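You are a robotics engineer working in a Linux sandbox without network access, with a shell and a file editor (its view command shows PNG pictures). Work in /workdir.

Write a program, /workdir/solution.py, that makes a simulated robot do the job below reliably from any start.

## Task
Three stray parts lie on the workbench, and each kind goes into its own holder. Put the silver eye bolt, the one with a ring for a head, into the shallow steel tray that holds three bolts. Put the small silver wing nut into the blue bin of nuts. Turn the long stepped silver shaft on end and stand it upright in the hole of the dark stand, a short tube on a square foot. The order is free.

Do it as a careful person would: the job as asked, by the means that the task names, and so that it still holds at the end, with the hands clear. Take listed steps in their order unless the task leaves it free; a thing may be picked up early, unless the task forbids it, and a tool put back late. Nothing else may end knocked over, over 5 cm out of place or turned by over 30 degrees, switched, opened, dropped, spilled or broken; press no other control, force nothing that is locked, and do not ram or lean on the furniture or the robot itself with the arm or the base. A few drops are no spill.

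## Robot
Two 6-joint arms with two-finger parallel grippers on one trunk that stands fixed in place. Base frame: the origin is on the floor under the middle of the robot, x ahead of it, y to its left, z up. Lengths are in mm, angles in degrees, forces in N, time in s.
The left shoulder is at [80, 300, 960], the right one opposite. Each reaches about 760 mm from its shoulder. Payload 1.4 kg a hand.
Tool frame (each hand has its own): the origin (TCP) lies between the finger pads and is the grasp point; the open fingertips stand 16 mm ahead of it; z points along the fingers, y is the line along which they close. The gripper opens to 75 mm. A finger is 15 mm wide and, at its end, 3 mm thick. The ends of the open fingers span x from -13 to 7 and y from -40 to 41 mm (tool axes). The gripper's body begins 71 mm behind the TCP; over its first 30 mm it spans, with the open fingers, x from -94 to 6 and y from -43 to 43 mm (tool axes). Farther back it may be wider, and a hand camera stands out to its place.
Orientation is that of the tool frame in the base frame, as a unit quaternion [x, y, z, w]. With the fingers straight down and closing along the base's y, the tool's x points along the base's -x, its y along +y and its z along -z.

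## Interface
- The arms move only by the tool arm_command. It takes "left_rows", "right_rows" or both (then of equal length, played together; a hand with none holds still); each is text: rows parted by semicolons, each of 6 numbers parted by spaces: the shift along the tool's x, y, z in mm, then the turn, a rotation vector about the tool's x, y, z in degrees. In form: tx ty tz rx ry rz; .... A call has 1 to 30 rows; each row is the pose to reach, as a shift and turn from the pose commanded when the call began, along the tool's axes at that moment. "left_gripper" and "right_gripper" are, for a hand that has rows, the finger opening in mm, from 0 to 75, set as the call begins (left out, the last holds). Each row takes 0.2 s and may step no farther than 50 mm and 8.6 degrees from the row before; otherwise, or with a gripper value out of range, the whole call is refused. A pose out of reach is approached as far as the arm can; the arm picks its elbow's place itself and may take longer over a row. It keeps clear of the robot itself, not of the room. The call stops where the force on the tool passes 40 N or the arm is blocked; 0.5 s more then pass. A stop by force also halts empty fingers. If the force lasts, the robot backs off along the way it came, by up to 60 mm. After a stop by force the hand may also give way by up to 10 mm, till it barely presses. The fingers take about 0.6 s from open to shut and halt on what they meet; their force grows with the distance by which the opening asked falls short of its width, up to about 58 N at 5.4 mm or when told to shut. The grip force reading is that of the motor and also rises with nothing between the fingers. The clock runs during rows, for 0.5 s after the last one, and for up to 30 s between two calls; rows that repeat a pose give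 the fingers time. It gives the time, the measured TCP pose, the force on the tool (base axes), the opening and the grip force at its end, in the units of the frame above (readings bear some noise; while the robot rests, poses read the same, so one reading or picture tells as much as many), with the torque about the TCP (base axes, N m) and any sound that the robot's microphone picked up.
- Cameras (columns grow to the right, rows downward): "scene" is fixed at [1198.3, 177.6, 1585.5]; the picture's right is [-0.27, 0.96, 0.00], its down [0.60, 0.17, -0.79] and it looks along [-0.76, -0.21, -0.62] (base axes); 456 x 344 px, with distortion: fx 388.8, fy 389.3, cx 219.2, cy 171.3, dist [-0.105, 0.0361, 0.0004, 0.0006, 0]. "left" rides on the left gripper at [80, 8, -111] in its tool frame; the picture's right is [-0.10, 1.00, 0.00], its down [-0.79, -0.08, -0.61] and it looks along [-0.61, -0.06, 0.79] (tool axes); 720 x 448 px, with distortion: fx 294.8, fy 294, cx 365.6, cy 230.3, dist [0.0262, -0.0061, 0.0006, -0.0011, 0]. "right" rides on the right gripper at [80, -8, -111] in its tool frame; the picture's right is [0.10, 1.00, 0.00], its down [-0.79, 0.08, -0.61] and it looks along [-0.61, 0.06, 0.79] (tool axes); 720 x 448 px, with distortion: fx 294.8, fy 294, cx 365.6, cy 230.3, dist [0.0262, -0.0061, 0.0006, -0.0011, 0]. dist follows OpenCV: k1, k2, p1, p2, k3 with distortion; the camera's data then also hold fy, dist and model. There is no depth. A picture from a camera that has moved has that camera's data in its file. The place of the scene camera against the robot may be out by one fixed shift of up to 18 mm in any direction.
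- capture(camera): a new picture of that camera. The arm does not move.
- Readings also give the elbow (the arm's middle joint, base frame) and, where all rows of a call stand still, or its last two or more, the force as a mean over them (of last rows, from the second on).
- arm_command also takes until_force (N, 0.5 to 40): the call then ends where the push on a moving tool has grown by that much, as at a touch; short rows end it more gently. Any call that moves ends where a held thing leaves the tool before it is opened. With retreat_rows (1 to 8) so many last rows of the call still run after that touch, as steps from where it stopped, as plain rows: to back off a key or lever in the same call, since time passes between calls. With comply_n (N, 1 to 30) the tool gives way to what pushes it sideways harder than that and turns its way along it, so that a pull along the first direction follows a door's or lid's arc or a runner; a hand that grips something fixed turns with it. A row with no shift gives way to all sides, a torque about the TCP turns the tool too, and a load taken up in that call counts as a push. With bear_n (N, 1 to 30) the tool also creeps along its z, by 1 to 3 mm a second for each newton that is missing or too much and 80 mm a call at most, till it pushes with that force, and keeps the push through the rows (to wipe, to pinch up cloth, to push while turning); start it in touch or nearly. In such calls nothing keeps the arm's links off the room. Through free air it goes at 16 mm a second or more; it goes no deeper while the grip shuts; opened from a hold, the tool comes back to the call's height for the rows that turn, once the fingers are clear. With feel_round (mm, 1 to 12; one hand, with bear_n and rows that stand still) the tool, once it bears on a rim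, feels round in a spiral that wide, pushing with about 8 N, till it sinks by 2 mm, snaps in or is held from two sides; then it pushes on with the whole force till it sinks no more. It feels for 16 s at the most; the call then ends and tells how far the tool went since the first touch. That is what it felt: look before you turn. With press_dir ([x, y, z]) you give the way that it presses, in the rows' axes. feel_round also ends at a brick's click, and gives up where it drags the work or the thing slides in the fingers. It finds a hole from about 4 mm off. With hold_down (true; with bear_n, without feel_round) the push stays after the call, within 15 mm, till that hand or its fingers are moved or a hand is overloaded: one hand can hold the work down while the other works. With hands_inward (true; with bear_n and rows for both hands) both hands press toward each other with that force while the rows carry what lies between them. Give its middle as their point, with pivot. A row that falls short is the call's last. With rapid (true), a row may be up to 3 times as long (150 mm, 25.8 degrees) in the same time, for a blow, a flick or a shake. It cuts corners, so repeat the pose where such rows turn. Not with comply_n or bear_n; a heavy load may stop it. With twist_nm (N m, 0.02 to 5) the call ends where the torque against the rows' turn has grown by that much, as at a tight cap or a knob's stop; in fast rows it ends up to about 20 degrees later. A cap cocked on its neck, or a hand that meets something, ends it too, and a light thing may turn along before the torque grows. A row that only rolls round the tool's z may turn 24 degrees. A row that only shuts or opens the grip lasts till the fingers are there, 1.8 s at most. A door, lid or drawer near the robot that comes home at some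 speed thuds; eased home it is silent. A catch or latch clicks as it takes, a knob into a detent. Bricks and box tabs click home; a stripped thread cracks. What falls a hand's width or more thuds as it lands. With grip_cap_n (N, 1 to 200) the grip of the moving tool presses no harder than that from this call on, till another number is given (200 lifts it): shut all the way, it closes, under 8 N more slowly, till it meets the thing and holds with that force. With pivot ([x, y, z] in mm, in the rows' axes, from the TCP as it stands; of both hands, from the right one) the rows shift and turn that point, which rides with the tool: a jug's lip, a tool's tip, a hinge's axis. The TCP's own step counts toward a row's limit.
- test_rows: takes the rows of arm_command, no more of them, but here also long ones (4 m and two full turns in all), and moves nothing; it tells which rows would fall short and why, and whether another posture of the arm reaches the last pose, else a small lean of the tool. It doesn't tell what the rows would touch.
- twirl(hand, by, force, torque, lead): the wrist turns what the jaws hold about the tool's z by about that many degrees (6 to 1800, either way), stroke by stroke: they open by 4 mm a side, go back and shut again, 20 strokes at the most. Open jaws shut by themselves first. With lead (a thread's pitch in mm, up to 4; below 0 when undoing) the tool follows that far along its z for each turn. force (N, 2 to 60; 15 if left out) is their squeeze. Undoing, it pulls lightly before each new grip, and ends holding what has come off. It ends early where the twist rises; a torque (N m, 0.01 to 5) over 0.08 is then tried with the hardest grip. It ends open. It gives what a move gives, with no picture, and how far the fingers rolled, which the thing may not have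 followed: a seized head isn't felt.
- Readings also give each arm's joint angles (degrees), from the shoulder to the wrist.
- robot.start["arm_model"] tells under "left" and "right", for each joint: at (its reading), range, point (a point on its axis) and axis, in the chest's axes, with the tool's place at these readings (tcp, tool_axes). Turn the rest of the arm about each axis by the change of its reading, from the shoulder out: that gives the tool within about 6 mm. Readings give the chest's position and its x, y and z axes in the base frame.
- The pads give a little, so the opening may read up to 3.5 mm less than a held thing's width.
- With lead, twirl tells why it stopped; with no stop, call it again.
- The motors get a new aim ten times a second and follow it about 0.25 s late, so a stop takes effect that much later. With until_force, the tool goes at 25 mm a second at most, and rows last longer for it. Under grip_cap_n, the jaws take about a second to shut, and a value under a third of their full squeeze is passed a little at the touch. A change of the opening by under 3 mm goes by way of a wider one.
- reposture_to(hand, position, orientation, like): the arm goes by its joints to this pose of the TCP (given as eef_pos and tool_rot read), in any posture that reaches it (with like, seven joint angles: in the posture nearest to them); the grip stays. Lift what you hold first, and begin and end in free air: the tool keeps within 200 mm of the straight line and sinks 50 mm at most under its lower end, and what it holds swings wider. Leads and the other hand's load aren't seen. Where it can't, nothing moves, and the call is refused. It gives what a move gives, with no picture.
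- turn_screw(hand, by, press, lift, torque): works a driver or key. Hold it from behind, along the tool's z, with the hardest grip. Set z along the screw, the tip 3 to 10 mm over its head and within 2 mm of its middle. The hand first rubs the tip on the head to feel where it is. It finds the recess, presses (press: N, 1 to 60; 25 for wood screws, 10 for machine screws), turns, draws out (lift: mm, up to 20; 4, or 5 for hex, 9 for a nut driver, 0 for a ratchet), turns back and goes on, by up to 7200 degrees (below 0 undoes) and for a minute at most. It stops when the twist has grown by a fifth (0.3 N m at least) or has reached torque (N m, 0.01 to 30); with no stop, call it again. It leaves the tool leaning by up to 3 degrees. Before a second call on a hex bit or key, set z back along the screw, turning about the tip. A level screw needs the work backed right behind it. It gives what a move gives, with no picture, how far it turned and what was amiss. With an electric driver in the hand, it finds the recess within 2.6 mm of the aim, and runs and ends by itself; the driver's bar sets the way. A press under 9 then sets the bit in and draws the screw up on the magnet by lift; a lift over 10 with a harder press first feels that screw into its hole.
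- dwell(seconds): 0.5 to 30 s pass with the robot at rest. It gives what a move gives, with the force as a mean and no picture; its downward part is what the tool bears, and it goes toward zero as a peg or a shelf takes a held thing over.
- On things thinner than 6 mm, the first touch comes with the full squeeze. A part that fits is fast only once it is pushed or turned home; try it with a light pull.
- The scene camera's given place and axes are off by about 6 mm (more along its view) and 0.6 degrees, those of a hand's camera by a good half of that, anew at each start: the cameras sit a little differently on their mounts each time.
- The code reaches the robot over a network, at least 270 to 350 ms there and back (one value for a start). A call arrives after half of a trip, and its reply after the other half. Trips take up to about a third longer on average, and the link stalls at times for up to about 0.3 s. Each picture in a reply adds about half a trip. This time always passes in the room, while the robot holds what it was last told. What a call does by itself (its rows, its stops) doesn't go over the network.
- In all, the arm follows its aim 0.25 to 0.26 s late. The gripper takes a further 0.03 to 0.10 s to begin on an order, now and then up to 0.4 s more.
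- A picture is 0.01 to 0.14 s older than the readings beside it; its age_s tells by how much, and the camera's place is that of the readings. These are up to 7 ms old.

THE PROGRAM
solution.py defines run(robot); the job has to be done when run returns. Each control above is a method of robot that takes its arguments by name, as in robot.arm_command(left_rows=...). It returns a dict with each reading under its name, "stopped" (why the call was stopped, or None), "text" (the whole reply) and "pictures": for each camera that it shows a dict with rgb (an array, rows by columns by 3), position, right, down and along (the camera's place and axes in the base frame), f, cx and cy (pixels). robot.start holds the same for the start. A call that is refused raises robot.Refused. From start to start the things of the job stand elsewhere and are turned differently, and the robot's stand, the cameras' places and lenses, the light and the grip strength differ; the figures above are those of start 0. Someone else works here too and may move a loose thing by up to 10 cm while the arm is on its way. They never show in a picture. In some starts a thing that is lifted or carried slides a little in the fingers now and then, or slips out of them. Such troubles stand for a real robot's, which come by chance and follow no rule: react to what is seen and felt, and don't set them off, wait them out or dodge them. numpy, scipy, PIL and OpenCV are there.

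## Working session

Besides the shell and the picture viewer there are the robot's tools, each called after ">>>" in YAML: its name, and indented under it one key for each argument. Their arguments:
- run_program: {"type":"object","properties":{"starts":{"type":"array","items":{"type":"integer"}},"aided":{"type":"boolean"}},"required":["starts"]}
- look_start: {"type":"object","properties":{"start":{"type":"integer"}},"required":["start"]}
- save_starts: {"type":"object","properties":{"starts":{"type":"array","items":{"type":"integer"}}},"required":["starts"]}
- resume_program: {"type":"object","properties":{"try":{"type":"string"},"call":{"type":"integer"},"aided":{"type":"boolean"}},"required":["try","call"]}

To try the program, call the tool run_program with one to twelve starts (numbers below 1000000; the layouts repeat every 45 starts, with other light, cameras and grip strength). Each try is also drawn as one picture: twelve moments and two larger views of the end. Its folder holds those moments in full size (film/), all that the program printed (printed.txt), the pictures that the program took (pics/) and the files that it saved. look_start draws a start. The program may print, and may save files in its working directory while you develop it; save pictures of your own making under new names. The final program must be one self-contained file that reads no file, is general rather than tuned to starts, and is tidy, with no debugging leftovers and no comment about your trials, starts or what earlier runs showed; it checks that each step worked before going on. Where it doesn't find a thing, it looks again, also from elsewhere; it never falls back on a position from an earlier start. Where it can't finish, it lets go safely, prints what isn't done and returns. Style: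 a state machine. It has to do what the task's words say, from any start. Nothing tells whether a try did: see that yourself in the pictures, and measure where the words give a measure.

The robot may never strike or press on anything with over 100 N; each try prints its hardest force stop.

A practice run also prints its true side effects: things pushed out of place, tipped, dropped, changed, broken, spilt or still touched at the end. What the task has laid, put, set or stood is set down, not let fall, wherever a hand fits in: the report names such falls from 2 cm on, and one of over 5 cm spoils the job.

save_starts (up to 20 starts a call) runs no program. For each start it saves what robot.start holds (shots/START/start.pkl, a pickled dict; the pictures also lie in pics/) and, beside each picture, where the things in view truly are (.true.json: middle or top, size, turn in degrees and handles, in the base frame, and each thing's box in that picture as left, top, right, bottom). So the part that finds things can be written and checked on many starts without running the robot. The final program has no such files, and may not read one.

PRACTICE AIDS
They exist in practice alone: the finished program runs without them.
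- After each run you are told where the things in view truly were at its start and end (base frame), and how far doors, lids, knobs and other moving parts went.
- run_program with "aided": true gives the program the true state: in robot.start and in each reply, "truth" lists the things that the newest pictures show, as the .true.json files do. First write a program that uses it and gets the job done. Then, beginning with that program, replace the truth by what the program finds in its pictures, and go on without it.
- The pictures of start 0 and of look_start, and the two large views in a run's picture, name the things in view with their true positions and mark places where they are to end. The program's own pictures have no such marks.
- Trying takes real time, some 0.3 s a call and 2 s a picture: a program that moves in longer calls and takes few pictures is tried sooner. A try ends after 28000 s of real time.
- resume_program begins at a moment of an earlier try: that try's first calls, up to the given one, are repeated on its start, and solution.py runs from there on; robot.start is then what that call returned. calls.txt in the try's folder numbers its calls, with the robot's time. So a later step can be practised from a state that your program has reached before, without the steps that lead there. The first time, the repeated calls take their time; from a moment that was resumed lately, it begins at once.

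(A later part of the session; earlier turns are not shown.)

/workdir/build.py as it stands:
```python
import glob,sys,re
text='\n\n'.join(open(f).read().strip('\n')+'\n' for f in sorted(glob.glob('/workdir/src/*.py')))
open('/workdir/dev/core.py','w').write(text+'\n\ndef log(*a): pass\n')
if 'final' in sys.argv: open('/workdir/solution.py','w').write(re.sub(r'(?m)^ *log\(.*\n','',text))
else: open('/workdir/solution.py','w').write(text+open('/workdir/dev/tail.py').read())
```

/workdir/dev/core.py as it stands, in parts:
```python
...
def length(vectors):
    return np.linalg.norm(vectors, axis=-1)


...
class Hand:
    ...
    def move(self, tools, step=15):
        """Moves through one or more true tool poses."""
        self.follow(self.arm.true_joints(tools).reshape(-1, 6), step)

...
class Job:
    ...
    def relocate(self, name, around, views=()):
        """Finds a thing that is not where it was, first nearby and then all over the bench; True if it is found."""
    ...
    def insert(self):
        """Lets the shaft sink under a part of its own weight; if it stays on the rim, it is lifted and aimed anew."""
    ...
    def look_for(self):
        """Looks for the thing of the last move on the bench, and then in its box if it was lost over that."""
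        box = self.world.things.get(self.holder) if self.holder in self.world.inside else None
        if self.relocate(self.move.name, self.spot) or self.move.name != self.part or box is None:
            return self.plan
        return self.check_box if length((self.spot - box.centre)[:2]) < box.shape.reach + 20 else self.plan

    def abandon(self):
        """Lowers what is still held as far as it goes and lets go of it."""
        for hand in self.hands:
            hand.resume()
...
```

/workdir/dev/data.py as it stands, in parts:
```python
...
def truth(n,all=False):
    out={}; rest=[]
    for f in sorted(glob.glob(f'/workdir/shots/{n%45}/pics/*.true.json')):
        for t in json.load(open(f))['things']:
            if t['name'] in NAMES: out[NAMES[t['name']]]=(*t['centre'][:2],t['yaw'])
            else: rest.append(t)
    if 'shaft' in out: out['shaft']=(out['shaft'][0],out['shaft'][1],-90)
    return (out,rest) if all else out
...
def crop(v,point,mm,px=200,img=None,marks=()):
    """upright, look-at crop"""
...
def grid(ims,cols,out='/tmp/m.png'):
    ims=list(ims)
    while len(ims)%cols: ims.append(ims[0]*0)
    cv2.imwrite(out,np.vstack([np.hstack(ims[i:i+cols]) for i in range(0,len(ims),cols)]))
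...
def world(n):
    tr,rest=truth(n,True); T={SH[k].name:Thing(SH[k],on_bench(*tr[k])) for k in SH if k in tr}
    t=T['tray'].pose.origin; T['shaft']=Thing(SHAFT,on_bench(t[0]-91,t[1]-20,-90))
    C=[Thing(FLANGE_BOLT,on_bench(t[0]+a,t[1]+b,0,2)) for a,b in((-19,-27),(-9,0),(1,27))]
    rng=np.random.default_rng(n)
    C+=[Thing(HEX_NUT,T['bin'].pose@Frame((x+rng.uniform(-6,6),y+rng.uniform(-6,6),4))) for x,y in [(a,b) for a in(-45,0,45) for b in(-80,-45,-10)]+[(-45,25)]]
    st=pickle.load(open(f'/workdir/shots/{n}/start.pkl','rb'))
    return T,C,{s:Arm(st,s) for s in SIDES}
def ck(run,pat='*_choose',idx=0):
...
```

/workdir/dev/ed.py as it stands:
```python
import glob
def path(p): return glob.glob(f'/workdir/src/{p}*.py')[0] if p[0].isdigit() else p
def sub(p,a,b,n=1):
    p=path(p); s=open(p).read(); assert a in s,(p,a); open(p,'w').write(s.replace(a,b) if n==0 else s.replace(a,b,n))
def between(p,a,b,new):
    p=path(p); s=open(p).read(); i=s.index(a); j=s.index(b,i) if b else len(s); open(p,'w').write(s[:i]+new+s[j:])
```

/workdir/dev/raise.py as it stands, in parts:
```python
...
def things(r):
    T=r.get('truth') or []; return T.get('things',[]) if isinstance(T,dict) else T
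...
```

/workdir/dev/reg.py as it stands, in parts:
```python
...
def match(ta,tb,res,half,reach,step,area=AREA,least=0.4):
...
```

View /workdir/runs/037_start137/film.png

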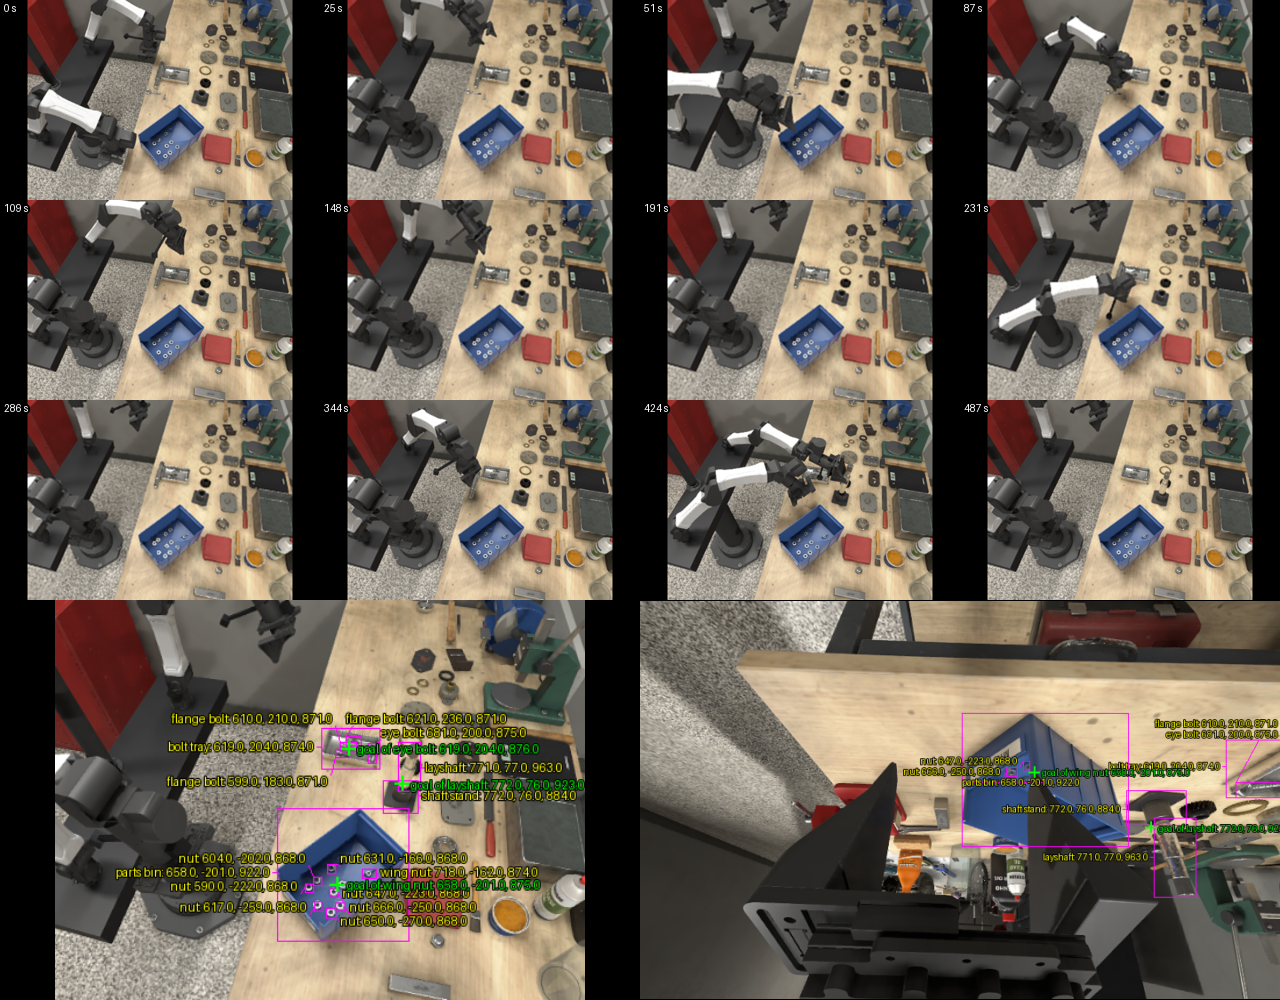

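```bash
cd /workdir && ls runs/037_start137/pics | tr '\n' ' '; cat dev/data.py; cat src/25_shapes.py
```

```text
000_left.json 000_left.png 000_right.json 000_right.png 000_scene.json 000_scene.png 006_left.json 006_left.png 009_left.json 009_left.png 012_left.json 012_left.png 015_left.json 015_left.png 019_right.json 019_right.png 022_right.json 022_right.png 025_right.json 025_right.png 028_right.json 028_right.png 031_scene.json 031_scene.png 032_scene.json 032_scene.png 035_left.json 035_left.png 052_scene.json 052_scene.png 054_left.json 054_left.png 058_left.json 058_left.png 060_left.json 060_left.png 064_left.json 064_left.png 066_left.json 066_left.png 069_left.json 069_left.png 072_left.json 072_left.png 076_right.json 076_right.png 078_right.json 078_right.png 081_right.json 081_right.png 083_right.json 083_right.png 086_scene.json 086_scene.png 088_left.json 088_left.png 089_scene.json 089_scene.png 093_right.json 093_right.png 103_right.json 103_right.png 104_scene.json 104_scene.png 115_right.json 115_right.png 116_scene.json 116_scene.png 120_left.json 120_left.png 122_left.json 122_left.png 141_left.json 141_left.png 144_left.json 144_left.png 145_scene.json 145_scene.png 146_scene.json 146_scene.png 148_left.json 148_left.png 193_right.json 193_right.png 196_right.json 196_right.png 197_scene.json 197_scene.png 205_right.json 205_right.png 208_right.json 208_right.png 209_scene.json 209_scene.png 230_left.json 230_left.png 231_scene.json 231_scene.png import sys,pickle,json,os,glob,time; sys.path.insert(0,'/workdir/dev')
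from core import *
np.set_printoptions(precision=1,suppress=True,linewidth=200)
NAMES={'eye bolt':'bolt','wing nut':'nut','layshaft':'shaft','bolt tray':'tray','parts bin':'bin','shaft stand':'stand'}
def truth(n,all=False):
    out={}; rest=[]
    for f in sorted(glob.glob(f'/workdir/shots/{n%45}/pics/*.true.json')):
        for t in json.load(open(f))['things']:
            if t['name'] in NAMES: out[NAMES[t['name']]]=(*t['centre'][:2],t['yaw'])
            else: rest.append(t)
    if 'shaft' in out: out['shaft']=(out['shaft'][0],out['shaft'][1],-90)
    return (out,rest) if all else out
def survey(run,upto=None,verbose=False):
    L=pickle.load(open(f'/workdir/runs/{run}/log.pkl','rb')); st=L[0][2]
    arms={s:Arm(st,s) for s in SIDES}; pic=st['pictures']['scene']; cal=Calibration(arms.values(),View(pic,camera_frame(pic))); last=st; views=[cal.scene]
    for n,k,r in L[1:upto]:
        if n!='capture':
            if 'left_eef_pos' in r: last=r
            continue
        c=k['camera']
        if c=='scene': views.append(View(r['pictures'][c],cal.scene.camera)); continue
        a=arms[c]; q=a.joints(a.read(last)); v=View(r['pictures'][c],a.true_tool(q)@a.seat(),a,q); t=time.time(); cal.add(v,last[c+'_gripper_width']>74); views.append(v)
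        if verbose: print(c,v.tied,round(time.time()-t,1))
    for v in views:
        if v.arm is None: v.camera=cal.scene.camera
        elif not v.tied: v.camera=v.arm.true_tool(v.q)@v.arm.seat()
    return cal,views
def cached(run):
    f=f'/tmp/cache_{run}.pkl'
    if not os.path.exists(f):
        cal,views=survey(run); pickle.dump([(v.arm.side if v.arm else 'scene',dict(rgb=v.rgb,f=v.focal[0],fy=v.focal[1],cx=v.middle[0],cy=v.middle[1],dist=v.lens),v.camera.origin.copy(),v.camera.axes.copy(),v.tied,v.arm,v.q) for v in views],open(f,'wb'))
    out=[]
    for s,p,o,a,t,arm,q in pickle.load(open(f,'rb')):
        v=View(p,Frame(o,a),arm,q,[arm.balls(Frame(o,a)@arm.seat().inverse(),75)] if arm else []); v.tied=t; v.name=s; out.append(v)
    return out
def crop(v,point,mm,px=200,img=None,marks=()):
    """upright, look-at crop"""
    z=np.array(point)-v.camera.origin; d=length(z); z=z/d; x=np.cross(z,UP); x/=length(x); y=np.cross(z,x)
    g=(np.arange(px)-px/2+.5)*mm/px; P=point+g[None,:,None]*x+g[:,None,None]*y
    im=cv2.remap(v.rgb if img is None else img,v.project(P).astype(np.float32),None,cv2.INTER_CUBIC); im=np.ascontiguousarray(im[...,::-1])
    for pts,col in marks:
        r=np.reshape(pts,(-1,3))-v.camera.origin; u=np.c_[r@x,r@y]/(r@z)[:,None]*d*px/mm+px/2
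        for a,b in u: cv2.circle(im,(int(a),int(b)),1 if px>250 else 0,col,-1)
    return im
def sees(v,p):
    u=v.project(np.array(p,float)); return 5<u[0]<v.size[0]-5 and 5<u[1]<(v.size[1]-5 if v.arm is None else 300)
def grid(ims,cols,out='/tmp/m.png'):
    ims=list(ims)
    while len(ims)%cols: ims.append(ims[0]*0)
    cv2.imwrite(out,np.vstack([np.hstack(ims[i:i+cols]) for i in range(0,len(ims),cols)]))
SH=dict(bin=BIN,stand=STAND,tray=TRAY,shaft=SHAFT,bolt=BOLT,nut=NUT)
def found(n): return {k:Thing(s,Frame(*p)) for (k,s),p in zip(SH.items(),pickle.load(open('/tmp/found.pkl','rb'))[n])}
def world(n):
    tr,rest=truth(n,True); T={SH[k].name:Thing(SH[k],on_bench(*tr[k])) for k in SH if k in tr}
    t=T['tray'].pose.origin; T['shaft']=Thing(SHAFT,on_bench(t[0]-91,t[1]-20,-90))
    C=[Thing(FLANGE_BOLT,on_bench(t[0]+a,t[1]+b,0,2)) for a,b in((-19,-27),(-9,0),(1,27))]
    rng=np.random.default_rng(n)
    C+=[Thing(HEX_NUT,T['bin'].pose@Frame((x+rng.uniform(-6,6),y+rng.uniform(-6,6),4))) for x,y in [(a,b) for a in(-45,0,45) for b in(-80,-45,-10)]+[(-45,25)]]
    st=pickle.load(open(f'/workdir/shots/{n}/start.pkl','rb'))
    return T,C,{s:Arm(st,s) for s in SIDES}
def ck(run,pat='*_choose',idx=0):
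    import core
    f=sorted(glob.glob(f'/workdir/runs/{run}/ck/{pat}.pkl'))[idx]; d=dict(vars(core)); d.update({'P:'+k:v for k,v in PINCHES.items()}); d['PROXY']=None
    class U(pickle.Unpickler):
        def persistent_load(s,k): return np.load(k)['arr_0'] if k.startswith('/') else d[k]
    j=U(open(f,'rb')).load()[0]
    if not hasattr(j.world.bench,'edge'):
        k=U(open(sorted(glob.glob(f'/workdir/runs/{run}/ck/*_choose.pkl'))[0],'rb')).load()[0]
        j.world.bench=Bench(k.world.views[:9],k.world.things.values())
    return j
def sh(a): return 'None' if a is None else f"<{a.centre[0]:.1f} {a.centre[1]:.1f} y{a.pose.yaw:.0f} m{a.match:.2f} v{len(a.views)}>"
# ---------------------------------------------------------------- shapes

def block(low, high):
    """A box between two corners, as a solid: its frame, half sizes and corner radius."""
    return Frame(np.add(low, high) / 2), np.subtract(high, low) / 2, 0.0


def drum(start, end, radius):
    """A cylinder whose axis lies in the plane y = 0, as a solid."""
    along = np.subtract(end, start)
    frame = Frame(np.add(start, end) / 2, turn(1, np.degrees(np.arctan2(along[0], along[2]))))
    return frame, np.array([radius, radius, length(along) / 2]), radius


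def wire(corners, radius=0.0, step=6.0):
    """Outline points along a line through the corners: place, direction and radius of each."""
    corners = np.asarray(corners, float)
    run = np.r_[0, np.cumsum(length(np.diff(corners, axis=0)))]
    stops = np.linspace(0, run[-1], max(2, round(run[-1] / step)) + 1)
    points = np.stack([np.interp(stops, run, column) for column in corners.T], -1)
    along = np.diff(points, axis=0)
    rows = np.c_[points[:-1] + along / 2, along / length(along)[:, None], np.full(len(along), radius)]
    return np.vstack([rows, rows * (1, 1, 1, -1, -1, -1, 1)]) if radius else rows


def oval(middle, first, second):
    angle = np.linspace(0, 2 * np.pi, 49)[:, None]
    return middle + np.cos(angle) * first + np.sin(angle) * second


def level_ring(x, z, radius):
    return oval((x, 0, z), (radius, 0, 0), (0, radius, 0))


def rectangle(x, y, z):
    return [(x, y, z), (-x, y, z), (-x, -y, z), (x, -y, z), (x, y, z)]


def open_box(x, y, height, wall, front):
    return [block((-x, -y, 0), (x, y, wall)), block((-x, -y, 0), (x, wall - y, front)),
            block((-x, y - wall, 0), (x, y, height)), block((-x, -y, 0), (wall - x, y, height)),
            block((x - wall, -y, 0), (x, y, height))]


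@dataclass(eq=False)
class Shape:
    """A thing in its own frame, whose origin lies on the bench when the thing rests there.

    Each of the levels pairs a height above the bench with the cross-section that shows there.
    A fit is judged by so many witnesses, the views that it matches best.
    """
    name: str
    solids: list
    outline: np.ndarray
    colour: str
    period: int
    levels: tuple
    centre: tuple = (0, 0, 0)
    weight: float = 0.0
    least_match: float = 0.2
    witnesses: int = 2

    @cached_property
    def reach(self):
        return length(self.outline[:, :3]).max() + self.outline[:, 6].max()

    @property
    def floor(self):
        """Half length, half width and height of a box's floor."""
        return self.solids[0][1] * (1, 1, 2)

    @cached_property
    def balls(self):
        rows = np.unique(self.outline[:, [0, 1, 2, 6]], axis=0)
        return rows[np.linspace(0, len(rows) - 1, min(len(rows), 36)).astype(int)]

    def distance(self, points):
        """Signed distance of points, given in the shape's frame, from its solids."""
        nearest = np.inf
        for frame, half, radius in self.solids:
            beyond = abs((points - frame.origin) @ frame.axes) - half
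            a, b, c = beyond[..., 0] + radius, beyond[..., 1] + radius, beyond[..., 2]
            flat = np.hypot(np.maximum(a, 0), np.maximum(b, 0)) + np.minimum(np.maximum(a, b), 0) - radius
            gap = np.hypot(np.maximum(flat, 0), np.maximum(c, 0)) + np.minimum(np.maximum(flat, c), 0)
            nearest = np.minimum(nearest, gap)
        return nearest

    def hides(self, points, eye):
        """Whether the solids stand between each point and the eye, all in the shape's frame."""
        hidden = np.zeros(points.shape[:-1], bool)
        for frame, half, radius in self.solids:
            inner = half - np.minimum(half / 2, 1)
            start, ray = (points - frame.origin) @ frame.axes, (eye - points) @ frame.axes + 1e-9
            enter, leave = (-np.sign(ray) * inner - start) / ray, (np.sign(ray) * inner - start) / ray
            if radius:
                speed = length(ray[..., :2])[..., None]
                nearest = -(start * ray)[..., :2].sum(-1, keepdims=True) / speed ** 2
                aside = length((start + ray * nearest)[..., :2])[..., None]
                span = np.sqrt(np.maximum(inner[0] ** 2 - aside ** 2, 0)) / speed
                enter[..., :2], leave[..., :2] = nearest - span, nearest + span
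            hidden |= np.maximum(enter.max(-1), 0) < np.minimum(leave.min(-1), 1)
        return hidden

    def toppled(self, frame):
        """The same thing at rest in another way."""
        outline = np.c_[frame.place(self.outline[:, :3]), self.outline[:, 3:6] @ frame.axes.T, self.outline[:, 6]]
        solids = [(frame @ own, half, radius) for own, half, radius in self.solids]
        return Shape(self.name, solids, outline, self.colour, 360, self.levels, frame.place(np.array([self.centre]))[0])


SHAFT_STEPS = ((95, 42.5, 12.5), (42.5, -27, 16), (-27, -95, 12.5))
SHAFT = Shape(
    "shaft", [drum((a, 0, 16), (b, 0, 16), r) for a, b, r in SHAFT_STEPS],
    np.vstack([wire([(a, 0, 16), (b, 0, 16)], r, 8) for a, b, r in SHAFT_STEPS]
              + [wire(oval((x, 0, 16), (0, r, 0), (0, 0, r)), step=5)
                 for x, r in ((95, 11.5), (42.5, 16), (-27, 16), (-65, 12.5), (-95, 11.5))]),
    "steel", 360, ((16, 16),), (2.6, 0, 16), 8.7, 0.18)
SHAFT_FOOT = Frame((95, 0, 16))
BOLT = Shape(
    "eye bolt", [drum((-26.3, 0, 0), (-26.3, 0, 8), 16.2), drum((-12, 0, 4), (42.5, 0, 4), 4)],
    np.vstack([wire(level_ring(-26.3, 4, 12.6), 3.7, 4), wire([(-9, 0, 4), (42.5, 0, 4)], 4.1, 4),
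               wire(oval((42.5, 0, 4), (0, 3.5, 0), (0, 0, 3.5)), step=2)]),
    "steel", 360, ((4, 4),), (-7.5, 0, 4), least_match=0.26)
NUT = Shape(
    "wing nut", [drum((0, 0, 0), (0, 0, 10), 6.5)] + [drum((5 * s, 0, 6), (17.5 * s, 0, 18), 2.5) for s in (1, -1)],
    np.vstack([wire([(0, 0, 1), (0, 0, 8)], 7, 2)]
              + [wire(level_ring(0, z, r), step=2) for z, r in ((0, 6.7), (9.2, 3.8))]
              + [wire(oval((12 * s, 0, 12), (5.5 * s, 0, 5.5), (-3 * s, 0, 3.1))[np.r_[32:49, :17]], step=2)
                 for s in (1, -1)]),
    "steel", 180, ((5, 5),), (0, 0, 7))
TOPPLED_NUT = NUT.toppled(Frame((0, 7, 7), turn(0, 110)))
LEANING_NUT = NUT.toppled(Frame((-5.4, 0, 5.5), turn(1, 50)))
TRAY = Shape(
    "tray", open_box(75, 50, 28, 2, 28),
    np.vstack([wire(rectangle(73, 49, 28), step=8), wire(rectangle(70, 47, 2), step=8)]),
    "steel", 180, ((28, 1),))
BIN = Shape(
    "bin", open_box(74, 116, 125, 4, 68),
    np.vstack([wire([(71, 115, 0), (-71, 115, 0), (-71, -113, 0), (71, -113, 0), (71, 115, 0)], step=14),
               wire([(-73, -115, 68), (73, -115, 68)], step=8),
               wire([(-71, -113, 0), (-73, -113, 125), (-73, 116, 125),
                     (73, 116, 125), (73, -113, 125), (71, -113, 0)], step=10)]
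              + [wire([(71 * s, 115, 0), (73 * s, 116, 125)], step=10) for s in (1, -1)]),
    "blue", 360, ((2, 2),), least_match=0.15, witnesses=9)
STAND = Shape(
    "stand", [block((-40, -40, 0), (40, 40, 8)), drum((0, 0, 0), (0, 0, 48), 24)],
    np.vstack([wire(rectangle(39, 39, z)) for z in (0, 7)] + [wire([(0, 0, 8), (0, 0, 47.5)], 23.5, 4)]
              + [wire(level_ring(0, 47.5, r), step=4) for r in (23.5, 13.8)]),
    "dark", 90, ((4, 4), (40, 40)))
FLANGE_BOLT = Shape(
    "bolt", [drum((-19.5, 0, 10), (-13, 0, 9), 9.5), drum((-13, 0, 9), (20, 0, 5), 5)],
    np.vstack([wire([(-19.5, 0, 10), (-13, 0, 9)], 8.7, 2), wire([(-11, 0, 9), (20, 0, 5)], 4.7, 6),
               wire([(-4, 0, 11.5), (20, 0, 8.5)], step=3)]
              + [wire(oval((x, 0, z), (0, r, 0), (r / 7, 0, r)), step=3)
                 for x, z, r in ((-19.5, 10, 8.5), (-13, 9, 8.7), (20, 5, 4.5))]),
    "steel", 360, ((7, 7),), (0, 0, 8), least_match=0.1)
HEX_NUT = Shape(
    "nut", [drum((0, 0, 0), (0, 0, 8), 9.5)],
    np.vstack([wire(level_ring(0, z, r), step=3) for z, r in ((0, 9), (8, 8.7), (8, 4.7))]),
    "steel", 1, ((4, 4),), (0, 0, 4))
CONTENTS = {TRAY: (FLANGE_BOLT, 3), BIN: (HEX_NUT, 10)}
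```

```bash
cd /workdir && dev/py - <<'E'
from data import *
j=ck('037_start137','*_choose',1)
vs=j.world.views
ims=[crop(v,np.array([650,200,866.]),170,420) for v in (vs[-1],vs[13],vs[14],vs[15])]
grid(ims,2)
E
```

```text
(no output)
```

View /tmp/m.png

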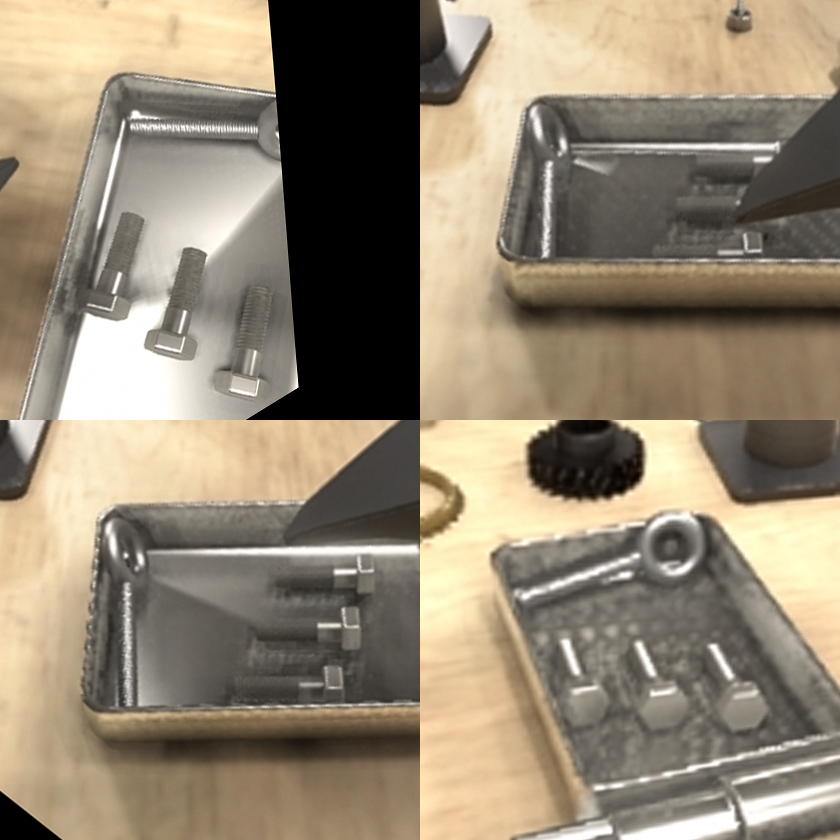

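```bash
cd /workdir && python - <<'E'
import glob,re,os,numpy as np
out={'eye bolt':[], 'wing nut':[]}
for d in sorted(glob.glob('runs/03[2-7]*')):
    f=d+'/calls.log'
    if not os.path.exists(f): continue
    st=None; last={}
    for l in open(f):
        m=re.match(r'> STATE (\w+) (.*)',l)
        if m: st=m[2]; k=0
        for m in re.finditer(r'\|(\w+) (-?\d+) (-?\d+) (-?\d+) y(-?\d+) t(-?\d+)',l): last[m[1]]=np.array(m.groups()[1:],float)
        if l.startswith('> lies in'):
            k+=1
            c=[np.array(x,float) for x in re.findall(r'<(\S+) (\S+) \S+ y(\S+) m(\S+) v',l)]
            t=last.get('bolt' if st=='eye bolt' else 'nut')
            if t is None: continue
            true=[x[3] for x in c if np.hypot(*(x[:2]-t[:2]))<9]; false=[x[3] for x in c if np.hypot(*(x[:2]-t[:2]))>=9]
            out[st].append((os.path.basename(d),k,max(true,default=0),max(false,default=0)))
for k,v in out.items():
    print(k,len(v)); print(' true ',sorted(x[2] for x in v if x[1]==1)); print(' false',sorted(x[3] for x in v if x[1]==1))
    print([x for x in v if x[1]>1 or x[2]<0.27])
E
```

```text
eye bolt 62
 true  [0, 0, 0, 0, 0, 0, 0, 0, np.float64(0.25), np.float64(0.26), np.float64(0.26), np.float64(0.27), np.float64(0.27), np.float64(0.27), np.float64(0.29), np.float64(0.29), np.float64(0.3), np.float64(0.3), np.float64(0.3), np.float64(0.3), np.float64(0.3), np.float64(0.31), np.float64(0.31), np.float64(0.31), np.float64(0.31), np.float64(0.32), np.float64(0.32), np.float64(0.32), np.float64(0.33), np.float64(0.33), np.float64(0.33), np.float64(0.34), np.float64(0.34), np.float64(0.35), np.float64(0.35), np.float64(0.36), np.float64(0.36), np.float64(0.37), np.float64(0.37), np.float64(0.37), np.float64(0.37), np.float64(0.38), np.float64(0.38), np.float64(0.38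), np.float64(0.39), np.float64(0.39), np.float64(0.4), np.float64(0.41), np.float64(0.41), np.float64(0.41), np.float64(0.42), np.float64(0.42), np.float64(0.43), np.float64(0.43), np.float64(0.44), np.float64(0.44), np.float64(0.44), np.float64(0.45), np.float64(0.46), np.float64(0.48)]
 false [np.float64(0.15), np.float64(0.18), np.float64(0.18), np.float64(0.18), np.float64(0.19), np.float64(0.2), np.float64(0.21), np.float64(0.21), np.float64(0.21), np.float64(0.21), np.float64(0.21), np.float64(0.21), np.float64(0.22), np.float64(0.22), np.float64(0.23), np.float64(0.23), np.float64(0.23), np.float64(0.23), np.float64(0.24), np.float64(0.24), np.float64(0.24), np.float64(0.24), np.float64(0.24), np.float64(0.24), np.float64(0.25), np.float64(0.25), np.float64(0.25), np.float64(0.25), np.float64(0.25), np.float64(0.25), np.float64(0.25), np.float64(0.25), np.float64(0.25), np.float64(0.26), np.float64(0.26), np.float64(0.26), np.float64(0.27), np.float64(0.27), np.float64(0.27), np.float64(0.27), np.float64(0.27), np.float64(0.27), np.float64(0.27), np.float64(0.27), np.float64(0.27), np.float64(0.28), np.float64(0.28), np.float64(0.28), np.float64(0.28), np.float64(0.28), np.float64(0.29), np.float64(0.29), np.float64(0.3), np.float64(0.3), np.float64(0.33), np.float64(0.33), np.float64(0.36), np.float64(0.37), np.float64(0.39), np.float64(0.41)]
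[('032_start43', 1, 0, np.float64(0.23)), ('032_start43', 2, 0, np.float64(0.18)), ('032_start43', 3, 0, np.float64(0.21)), ('032_start44', 1, 0, np.float64(0.36)), ('032_start97', 1, 0, np.float64(0.28)), ('034_start102', 1, 0, np.float64(0.33)), ('034_start104', 1, 0, np.float64(0.39)), ('034_start105', 1, 0, np.float64(0.27)), ('034_start110', 1, np.float64(0.26), np.float64(0.23)), ('034_start43', 1, np.float64(0.25), np.float64(0.25)), ('034_start88', 1, 0, np.float64(0.27)), ('036_start113', 1, np.float64(0.26), np.float64(0.2)), ('037_start137', 1, 0, np.float64(0.23))]
wing nut 64
 true  [0, 0, 0, 0, 0, 0, 0, 0, 0, 0, np.float64(0.16), np.float64(0.19), np.float64(0.2), np.float64(0.22), np.float64(0.22), np.float64(0.23), np.float64(0.24), np.float64(0.25), np.float64(0.26), np.float64(0.26), np.float64(0.26), np.float64(0.27), np.float64(0.27), np.float64(0.27), np.float64(0.28), np.float64(0.28), np.float64(0.28), np.float64(0.28), np.float64(0.29), np.float64(0.29), np.float64(0.29), np.float64(0.29), np.float64(0.3), np.float64(0.3), np.float64(0.31), np.float64(0.31), np.float64(0.31), np.float64(0.31), np.float64(0.31), np.float64(0.31), np.float64(0.32), np.float64(0.32), np.float64(0.32), np.float64(0.32), np.float64(0.32), np.float64(0.32), np.float64(0.32), np.float64(0.33), np.float64(0.33), np.float64(0.33), np.float64(0.33), np.float64(0.33), np.float64(0.33), np.float64(0.34), np.float64(0.34), np.float64(0.34), np.float64(0.35), np.float64(0.36), np.float64(0.36), np.float64(0.39)]
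 false [0, 0, 0, 0, 0, 0, 0, 0, 0, np.float64(0.15), np.float64(0.15), np.float64(0.16), np.float64(0.17), np.float64(0.17), np.float64(0.18), np.float64(0.18), np.float64(0.2), np.float64(0.2), np.float64(0.2), np.float64(0.2), np.float64(0.2), np.float64(0.2), np.float64(0.21), np.float64(0.21), np.float64(0.21), np.float64(0.21), np.float64(0.21), np.float64(0.21), np.float64(0.22), np.float64(0.22), np.float64(0.22), np.float64(0.22), np.float64(0.22), np.float64(0.22), np.float64(0.22), np.float64(0.23), np.float64(0.23), np.float64(0.23), np.float64(0.23), np.float64(0.23), np.float64(0.23), np.float64(0.23), np.float64(0.24), np.float64(0.24), np.float64(0.24), np.float64(0.24), np.float64(0.25), np.float64(0.25), np.float64(0.25), np.float64(0.26), np.float64(0.26), np.float64(0.26), np.float64(0.27), np.float64(0.27), np.float64(0.27), np.float64(0.27), np.float64(0.28), np.float64(0.29), np.float64(0.29), np.float64(0.32)]
[('032_start100', 1, np.float64(0.22), np.float64(0.29)), ('032_start107', 1, 0, np.float64(0.27)), ('032_start44', 1, 0, np.float64(0.23)), ('032_start44', 2, 0, np.float64(0.22)), ('032_start44', 3, 0, np.float64(0.22)), ('032_start97', 1, 0, np.float64(0.25)), ('032_start97', 2, 0, np.float64(0.23)), ('032_start97', 3, 0, np.float64(0.23)), ('032_start99', 1, np.float64(0.19), np.float64(0.2)), ('034_start106', 1, np.float64(0.26), np.float64(0.26)), ('034_start108', 1, np.float64(0.2), np.float64(0.21)), ('034_start111', 1, np.float64(0.26), np.float64(0.16)), ('034_start112', 1, np.float64(0.22), np.float64(0.21)), ('034_start43', 1, np.float64(0.26), 0), ('034_start88', 1, 0, np.float64(0.25)), ('035_start117', 1, 0, np.float64(0.21)), ('035_start120', 1, 0, np.float64(0.22)), ('035_start121', 1, 0, np.float64(0.27)), ('036_start128', 1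, 0, np.float64(0.32)), ('036_start133', 1, 0, np.float64(0.27)), ('036_start135', 1, np.float64(0.24), np.float64(0.23)), ('036_start136', 1, np.float64(0.23), np.float64(0.18)), ('037_start138', 1, 0, np.float64(0.23)), ('037_start142', 1, np.float64(0.16), np.float64(0.21)), ('037_start146', 1, np.float64(0.25), np.float64(0.24))]
```

```bash
cd /workdir; ls runs | grep -E "start(32|77|122)$"; cat src/20_arm.py
```

```text
014_start32
015_start32
016_start32
017_start32
018_start32
# ---------------------------------------------------------------- arm model

OPEN = 75.0
LIGHT_FORCE, FULL_FORCE = 12.0, 200.0
FINGER_DEPTHS = (1.5, 7, 14, 23, 34, 46, 60, 72)


def hand_balls():
    """The hand as balls in the tool's frame: x, y, z, radius, and the share of the opening in y."""
    balls = []
    for depth in FINGER_DEPTHS:
        radius = 1.5 + depth / 8
        back = np.interp(depth, (0, 66, 76), (-8, -62, -94)) + radius
        for x in np.linspace(5.5 - radius, back, 2 + int((-radius - back) / max(9, 2 * radius))):
            balls += [(x, side * radius, 16 - depth, radius, side / 2) for side in (1, -1)]
    balls += [(1, side * (depth / 4 - 2), 16 - depth, 5, side / 2) for depth in range(36, 77, 8) for side in (1, -1)]
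    balls += [(x, y, -86, 16, 0) for x in (-83, -57, -31, -5) for y in (-31, 0, 31)]
    balls += [(-44, 0, z, 31, 0) for z in (-118, -145, -175)]
    balls += [(x, 0, -121, 7, 0) for x in range(0, 75, 12)]
    return np.array(balls)


def travel_between(first, second):
    """Roughly how far the hand's parts travel between joint vectors."""
    return length((second - first) * (9, 9, 6, 4, 3, 2))


def with_elbow(q, elbow):
    """Joint vectors with another elbow angle and the wrist in the same direction."""
    return q + (elbow - q[..., 2:3]) * (0, -0.5, 1, -0.5, 0, 0)


class Arm:
    """Kinematics of one arm and the errors between its readings and its true pose.

    Joint vectors hold azimuth, shoulder, elbow, wrist pitch, wrist side and roll. The errors are
    six joint offsets, three sags under gravity, the tool's shift in the start pose and the camera's seat.
    """

    USUAL = np.r_[0, -0.6, -0.25, 0, 0, 0, 0.6, 0.25, 0.2, 0, 0, -0.7, np.zeros(6)]
    SPREAD = np.r_[0.5, 0.5, 0.5, 3, 2, 2.5, 0.25, 0.2, 0.15, 2.5, 2.5, 2, 3.5, 3.5, 3.5, 0.3, 0.3, 0.3]
    LEVER, DAMPING = 240, 11
    HAND = hand_balls()

    def __init__(self, start, side):
        model = start["arm_model"][side]
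        chest = np.array(start["chest position"])
        point = np.array(model["point"]) + chest
        tool = Frame(model["tcp"] + chest, spin(spin_of(np.array(model["tool_axes"]).T)))
        roll_axis = np.array(model["axis"][6])
        wrist = point[6] + roll_axis * ((point[5] - point[6]) @ roll_axis)
        self.side = side
        self.base = np.array([point[0, 0], point[0, 1], point[1, 2]])
        self.offset = length(point[1] - self.base)
        self.links = length([point[3] - point[1], point[4] - point[3], wrist - point[4]])
        self.hand = tool.axes.T @ (tool.origin - wrist)
        used = [0, 1, 3, 4, 5, 6]
        self.limits = np.array(model["range"])[used]
        self.limits[1:5] += (self.joints(tool) - np.array(model["at"])[used])[1:5, None]
        self.limits[2, 0] = 0
        self.camera = self.read(start).inverse() @ camera_frame(start["pictures"][side])
        self.home = self.joints(self.read(start))
        self.errors = self.USUAL.copy()
        self.fingertips = None

    def read(self, reply):
        return Frame(reply[self.side + "_eef_pos"], Rotation.from_quat(reply[self.side + "_tool_rot"]).as_matrix())

    def chain(self, q):
        """Elbow, pitch joint and wrist as points, and the axes of the wrist's first link."""
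        lean = np.cumsum(q[..., 1:4], -1)
        out = self.offset + np.cumsum(np.sin(np.radians(lean)) * self.links, -1)
        up = np.cumsum(np.cos(np.radians(lean)) * self.links, -1)
        azimuth = np.radians(q[..., :1])
        points = self.base + np.stack([out * np.cos(azimuth), out * np.sin(azimuth), up], -1)
        return points, turn(2, q[..., 0]) @ turn(1, lean[..., 2])

    def tool(self, q):
        points, axes = self.chain(q)
        return Frame(points[..., 2, :], axes @ turn(0, q[..., 4]) @ turn(2, q[..., 5])) @ Frame(self.hand)

    def joints(self, tool):
        """Inverse of tool(); out of reach, the elbow comes out negative."""
        wrist = tool.origin - tool.axes @ self.hand - self.base
        azimuth = np.arctan2(wrist[..., 1], wrist[..., 0])
        local = turn(2, -np.degrees(azimuth)) @ tool.axes
        lean = np.arctan2(local[..., 0, 2], local[..., 2, 2]) % (2 * np.pi)
        side = -np.arcsin(np.clip(local[..., 1, 2], -1, 1))
        roll = np.arctan2(local[..., 1, 0], local[..., 1, 1])
        upper, fore, last = self.links
        out = length(wrist[..., :2]) - self.offset - last * np.sin(lean)
        up = wrist[..., 2] - last * np.cos(lean)
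        cosine = (out ** 2 + up ** 2 - upper ** 2 - fore ** 2) / (2 * upper * fore)
        elbow = np.arccos(np.clip(cosine, -1, 1)) - np.sqrt(2 * np.maximum(cosine - 1, 0))
        shoulder = np.arctan2(out, up) - np.arctan2(fore * np.sin(elbow), upper + fore * np.cos(elbow))
        return np.degrees(np.stack([azimuth, shoulder, elbow, lean - shoulder - elbow, side, roll], -1))

    def jacobian(self, q):
        """For each joint: how it shifts and turns the tool, the turn counted as a shift at the end of a lever."""
        points, axes = self.chain(q)
        tool, across = self.tool(q), axes[..., 1]
        shoulder = self.base + self.offset * np.cross(across, UP)
        pivots = np.stack([self.base + 0 * across, shoulder, *np.moveaxis(points, -2, 0), points[..., 2, :]], -2)
        turns = np.stack([UP + 0 * across, across, across, across, axes[..., 0], tool.axes[..., 2]], -2)
        return np.concatenate([np.cross(turns, tool.origin[..., None, :] - pivots), self.LEVER * turns], -1)

    @staticmethod
    def offsets(q, errors):
        lever = np.sin(np.radians(np.cumsum(q[..., 1:4], -1)))
        moment = lever @ np.array([[0.6, 0, 0], [0.5, 1, 0], [0.15, 0.3, 1]])
        offsets = np.zeros(np.shape(q)) + errors[:6]
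        offsets[..., 1:4] += moment * errors[6:9]
        return offsets

    def bend(self, q, errors):
        """Degrees by which the joints differ from their readings: their offsets, and a fixed shift of the tool."""
        read, bent = self.tool(np.array([self.home, self.home + self.offsets(self.home, errors)])).origin
        jacobian = self.jacobian(q)
        normal = jacobian @ np.swapaxes(jacobian, -1, -2) + self.DAMPING ** 2 * np.eye(6)
        shift = np.linalg.solve(normal, jacobian[..., :3] @ (errors[9:12] + read - bent)[:, None])[..., 0]
        return self.offsets(q, errors) + np.degrees(shift)

    def true_tool(self, q, errors=None):
        return self.tool(q + self.bend(q, self.errors if errors is None else errors))

    def reach_for(self, tool):
        """The joint readings that bring the tool truly nearest to a pose, and the degrees that the elbow has to spare.

        As the arm straightens, the elbow's bend grows so that its product with the reading stays about the same.
        """
        q = true = self.joints(tool)
        elbow = true[..., 2:3]
        for _ in range(3):
            q = with_elbow(q, np.maximum(q[..., 2:3], np.maximum(elbow / 2, 10)))
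            bend = self.bend(q, self.errors)
            product = (bend * q)[..., 2:3]
            square = elbow * abs(elbow) - 4 * product
            spare = np.sign(square) * np.sqrt(abs(square))
            q = with_elbow(true - bend, np.maximum((elbow + spare) / 2, np.sqrt(np.maximum(product, 0))))
        return q, spare[..., 0]

    def true_joints(self, tool):
        return self.reach_for(tool)[0]

    def seat(self, errors=None):
        return self.camera.nudged((self.errors if errors is None else errors)[12:])

    def slack(self, tool):
        """Degrees to the nearest joint limit; the elbow counts a third, as it gives little reach."""
        (q, spare), true = self.reach_for(tool), self.joints(tool)
        room = np.minimum(np.minimum(q, true) - self.limits[:, 0], self.limits[:, 1] - np.maximum(q, true))
        room[..., 2] = np.minimum(room[..., 2], spare) / 3
        return room.min(-1)

    def balls(self, tool, opening, held=None):
        """The hand, its camera, the arm and what it holds at these true poses, as middles and radii of balls."""
        joints, axes = self.chain(self.joints(tool))
        hand = self.HAND[:, :3] + np.outer(self.HAND[:, 4], (0, opening, 0))
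        camera = self.camera.origin + (7, 0, -9)
        motors = Frame(joints[..., 2, :], axes).place(np.array([(-68.0, 0, -4), (-45, 0, -50), (0, 0, -74)]))
        share = np.linspace(0, 1, 7)[:, None]
        shoulder = np.broadcast_to(self.base, joints[..., :1, :].shape)
        links = [joints[..., :1, :] * (1 - share) + end * share for end in (joints[..., 1:2, :], shoulder)]
        load, load_radii = (np.zeros((0, 3)), []) if held is None else held.balls
        middles = np.concatenate([tool.place(np.vstack([hand, camera, load])), motors, *links], -2)
        return middles, np.r_[self.HAND[:, 3], 17, load_radii, 38, 30, 40, np.full(14, 38)]
```

```bash
cd /workdir && python - <<'E'
import sys; sys.path.insert(0,'dev')
from ed import *
sub('70','''        """Looks for the thing of the last move on the bench, and then in its box if it was lost over that."""
        box = self.world.things.get(self.holder) if self.holder in self.world.inside else None
        if self.relocate(self.move.name, self.spot) or self.move.name != self.part or box is None:
            return self.plan
        return self.check_box if length((self.spot - box.centre)[:2]) < box.shape.reach + 20 else self.plan
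''','''        """Looks for the thing of the last move on the bench, and then in its box if it was lost over that."""
        box = self.world.things.get(self.holder) if self.holder in self.world.inside else None
        if self.relocate(self.move.name, self.spot) or self.move.name != self.part or box is None:
            return self.plan
        if length((self.spot - box.centre)[:2]) > box.shape.reach + 20:
            return self.plan
        self.undone.append(f"the {self.part} was not set down, as it slipped out over the {self.holder}")
        return self.check_box
''')
E
python build.py; dev/py - <<'E'
from data import *
for n in range(40):
    t=truth(n)
    if 'stand' in t:
        s=t['stand']; d=min(np.hypot(s[0]-80,s[1]-300),np.hypot(s[0]-80,s[1]+300))
        if d>715: print(n,np.round(s,0),round(d),{k:np.round(v).tolist() for k,v in t.items() if k!='stand'})
E
ls shots/32/pics
```

```text
2 [772.  76. 173.] 727 {'bolt': [520.0, 60.0, 0.0], 'tray': [620.0, 200.0, 0.0], 'nut': [586.0, 37.0, 83.0], 'bin': [658.0, -201.0, -38.0], 'shaft': [529.0, 180.0, -90.0]}
11 [790.  76. 165.] 744 {'bolt': [520.0, 60.0, 0.0], 'tray': [620.0, 200.0, 0.0], 'nut': [588.0, 131.0, -179.0], 'bin': [581.0, -230.0, 123.0], 'shaft': [529.0, 180.0, -90.0]}
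14 [769.  29. -58.] 740 {'bolt': [558.0, 41.0, 169.0], 'tray': [620.0, 200.0, 0.0], 'nut': [590.0, -19.0, -98.0], 'bin': [649.0, -219.0, -37.0], 'shaft': [529.0, 180.0, -90.0]}
17 [778.  63. -92.] 737 {'bolt': [557.0, 63.0, 44.0], 'tray': [620.0, 250.0, 0.0], 'nut': [526.0, -29.0, -30.0], 'bin': [696.0, -117.0, 178.0], 'shaft': [529.0, 230.0, -90.0]}
18 [ 763.   78. -111.] 718 {'bolt': [608.0, 29.0, -44.0], 'tray': [620.0, 200.0, 0.0], 'nut': [614.0, 104.0, 101.0], 'bin': [594.0, -153.0, 99.0], 'shaft': [529.0, 180.0, -90.0]}
19 [760. -27. 167.] 733 {'bolt': [594.0, 120.0, -73.0], 'tray': [620.0, 250.0, 0.0], 'nut': [662.0, 37.0, 19.0], 'bin': [621.0, -214.0, 116.0], 'shaft': [529.0, 230.0, -90.0]}
21 [787.  75. -86.] 742 {'bolt': [520.0, 60.0, 0.0], 'tray': [620.0, 200.0, 0.0], 'nut': [617.0, 72.0, -82.0], 'bin': [588.0, -254.0, -104.0], 'shaft': [529.0, 180.0, -90.0]}
23 [ 744.   27. -151.] 718 {'bolt': [586.0, 0.0, -149.0], 'tray': [670.0, 200.0, 0.0], 'nut': [641.0, 104.0, 29.0], 'bin': [669.0, -151.0, -84.0], 'shaft': [579.0, 180.0, -90.0]}
28 [802. 140.  78.] 740 {'bolt': [520.0, 110.0, 0.0], 'tray': [620.0, 250.0, 0.0], 'nut': [604.0, 33.0, -146.0], 'bin': [659.0, -187.0, 78.0], 'shaft': [529.0, 230.0, -90.0]}
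31 [781.  99. -83.] 729 {'bolt': [494.0, 54.0, -87.0], 'tray': [620.0, 250.0, 0.0], 'nut': [575.0, 65.0, -28.0], 'bin': [643.0, -162.0, 149.0], 'shaft': [529.0, 230.0, -90.0]}
32 [ 801.   71. -157.] 756 {'bolt': [520.0, 60.0, 0.0], 'tray': [620.0, 200.0, 0.0], 'nut': [508.0, 0.0, -176.0], 'bin': [577.0, -146.0, -67.0], 'shaft': [529.0, 180.0, -90.0]}
000_left.json
000_left.png
000_left.true.json
000_right.json
000_right.png
000_right.true.json
000_scene.json
000_scene.png
000_scene.true.json
```

>>> look_start:
  start: 122

```text
time: 0.0
left_eef_pos: [400.3, 300.6, 889.3]
left_tool_rot: [0.001, 1.0, -0.004, 0.004]
left_wrist_force: [-0.7, -0.1, -1.0]
left_torque: [-0.02, -0.01, -0.03]
left_gripper_width: 75.0
left_grasp_force: 0.0
left_joint angles: [-0.3, 26.8, 0.0, 92.0, 60.7, 89.6, -0.3]
left_elbow: [198.1, 300.3, 1197.0]
right_eef_pos: [308.5, -297.8, 884.9]
right_tool_rot: [-0.005, 1.0, 0.004, 0.006]
right_wrist_force: [-1.1, 0.1, 0.3]
right_torque: [-0.02, 0.0, -0.01]
right_gripper_width: 74.9
right_grasp_force: 0.0
right_joint angles: [0.3, 7.9, 0.0, 118.3, 53.2, 89.6, -0.2]
right_elbow: [115.4, -303.3, 1223.3]
chest position: [0.2, -0.0, 960.0]
chest axes: [[1.0, 0.0, 0.0], [0.0, 1.0, 0.0], [0.0, 0.0, 1.0]]
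pictures: runs/038_start122/pics/000_scene.png, runs/038_start122/pics/000_right.png, runs/038_start122/pics/000_left.png
```

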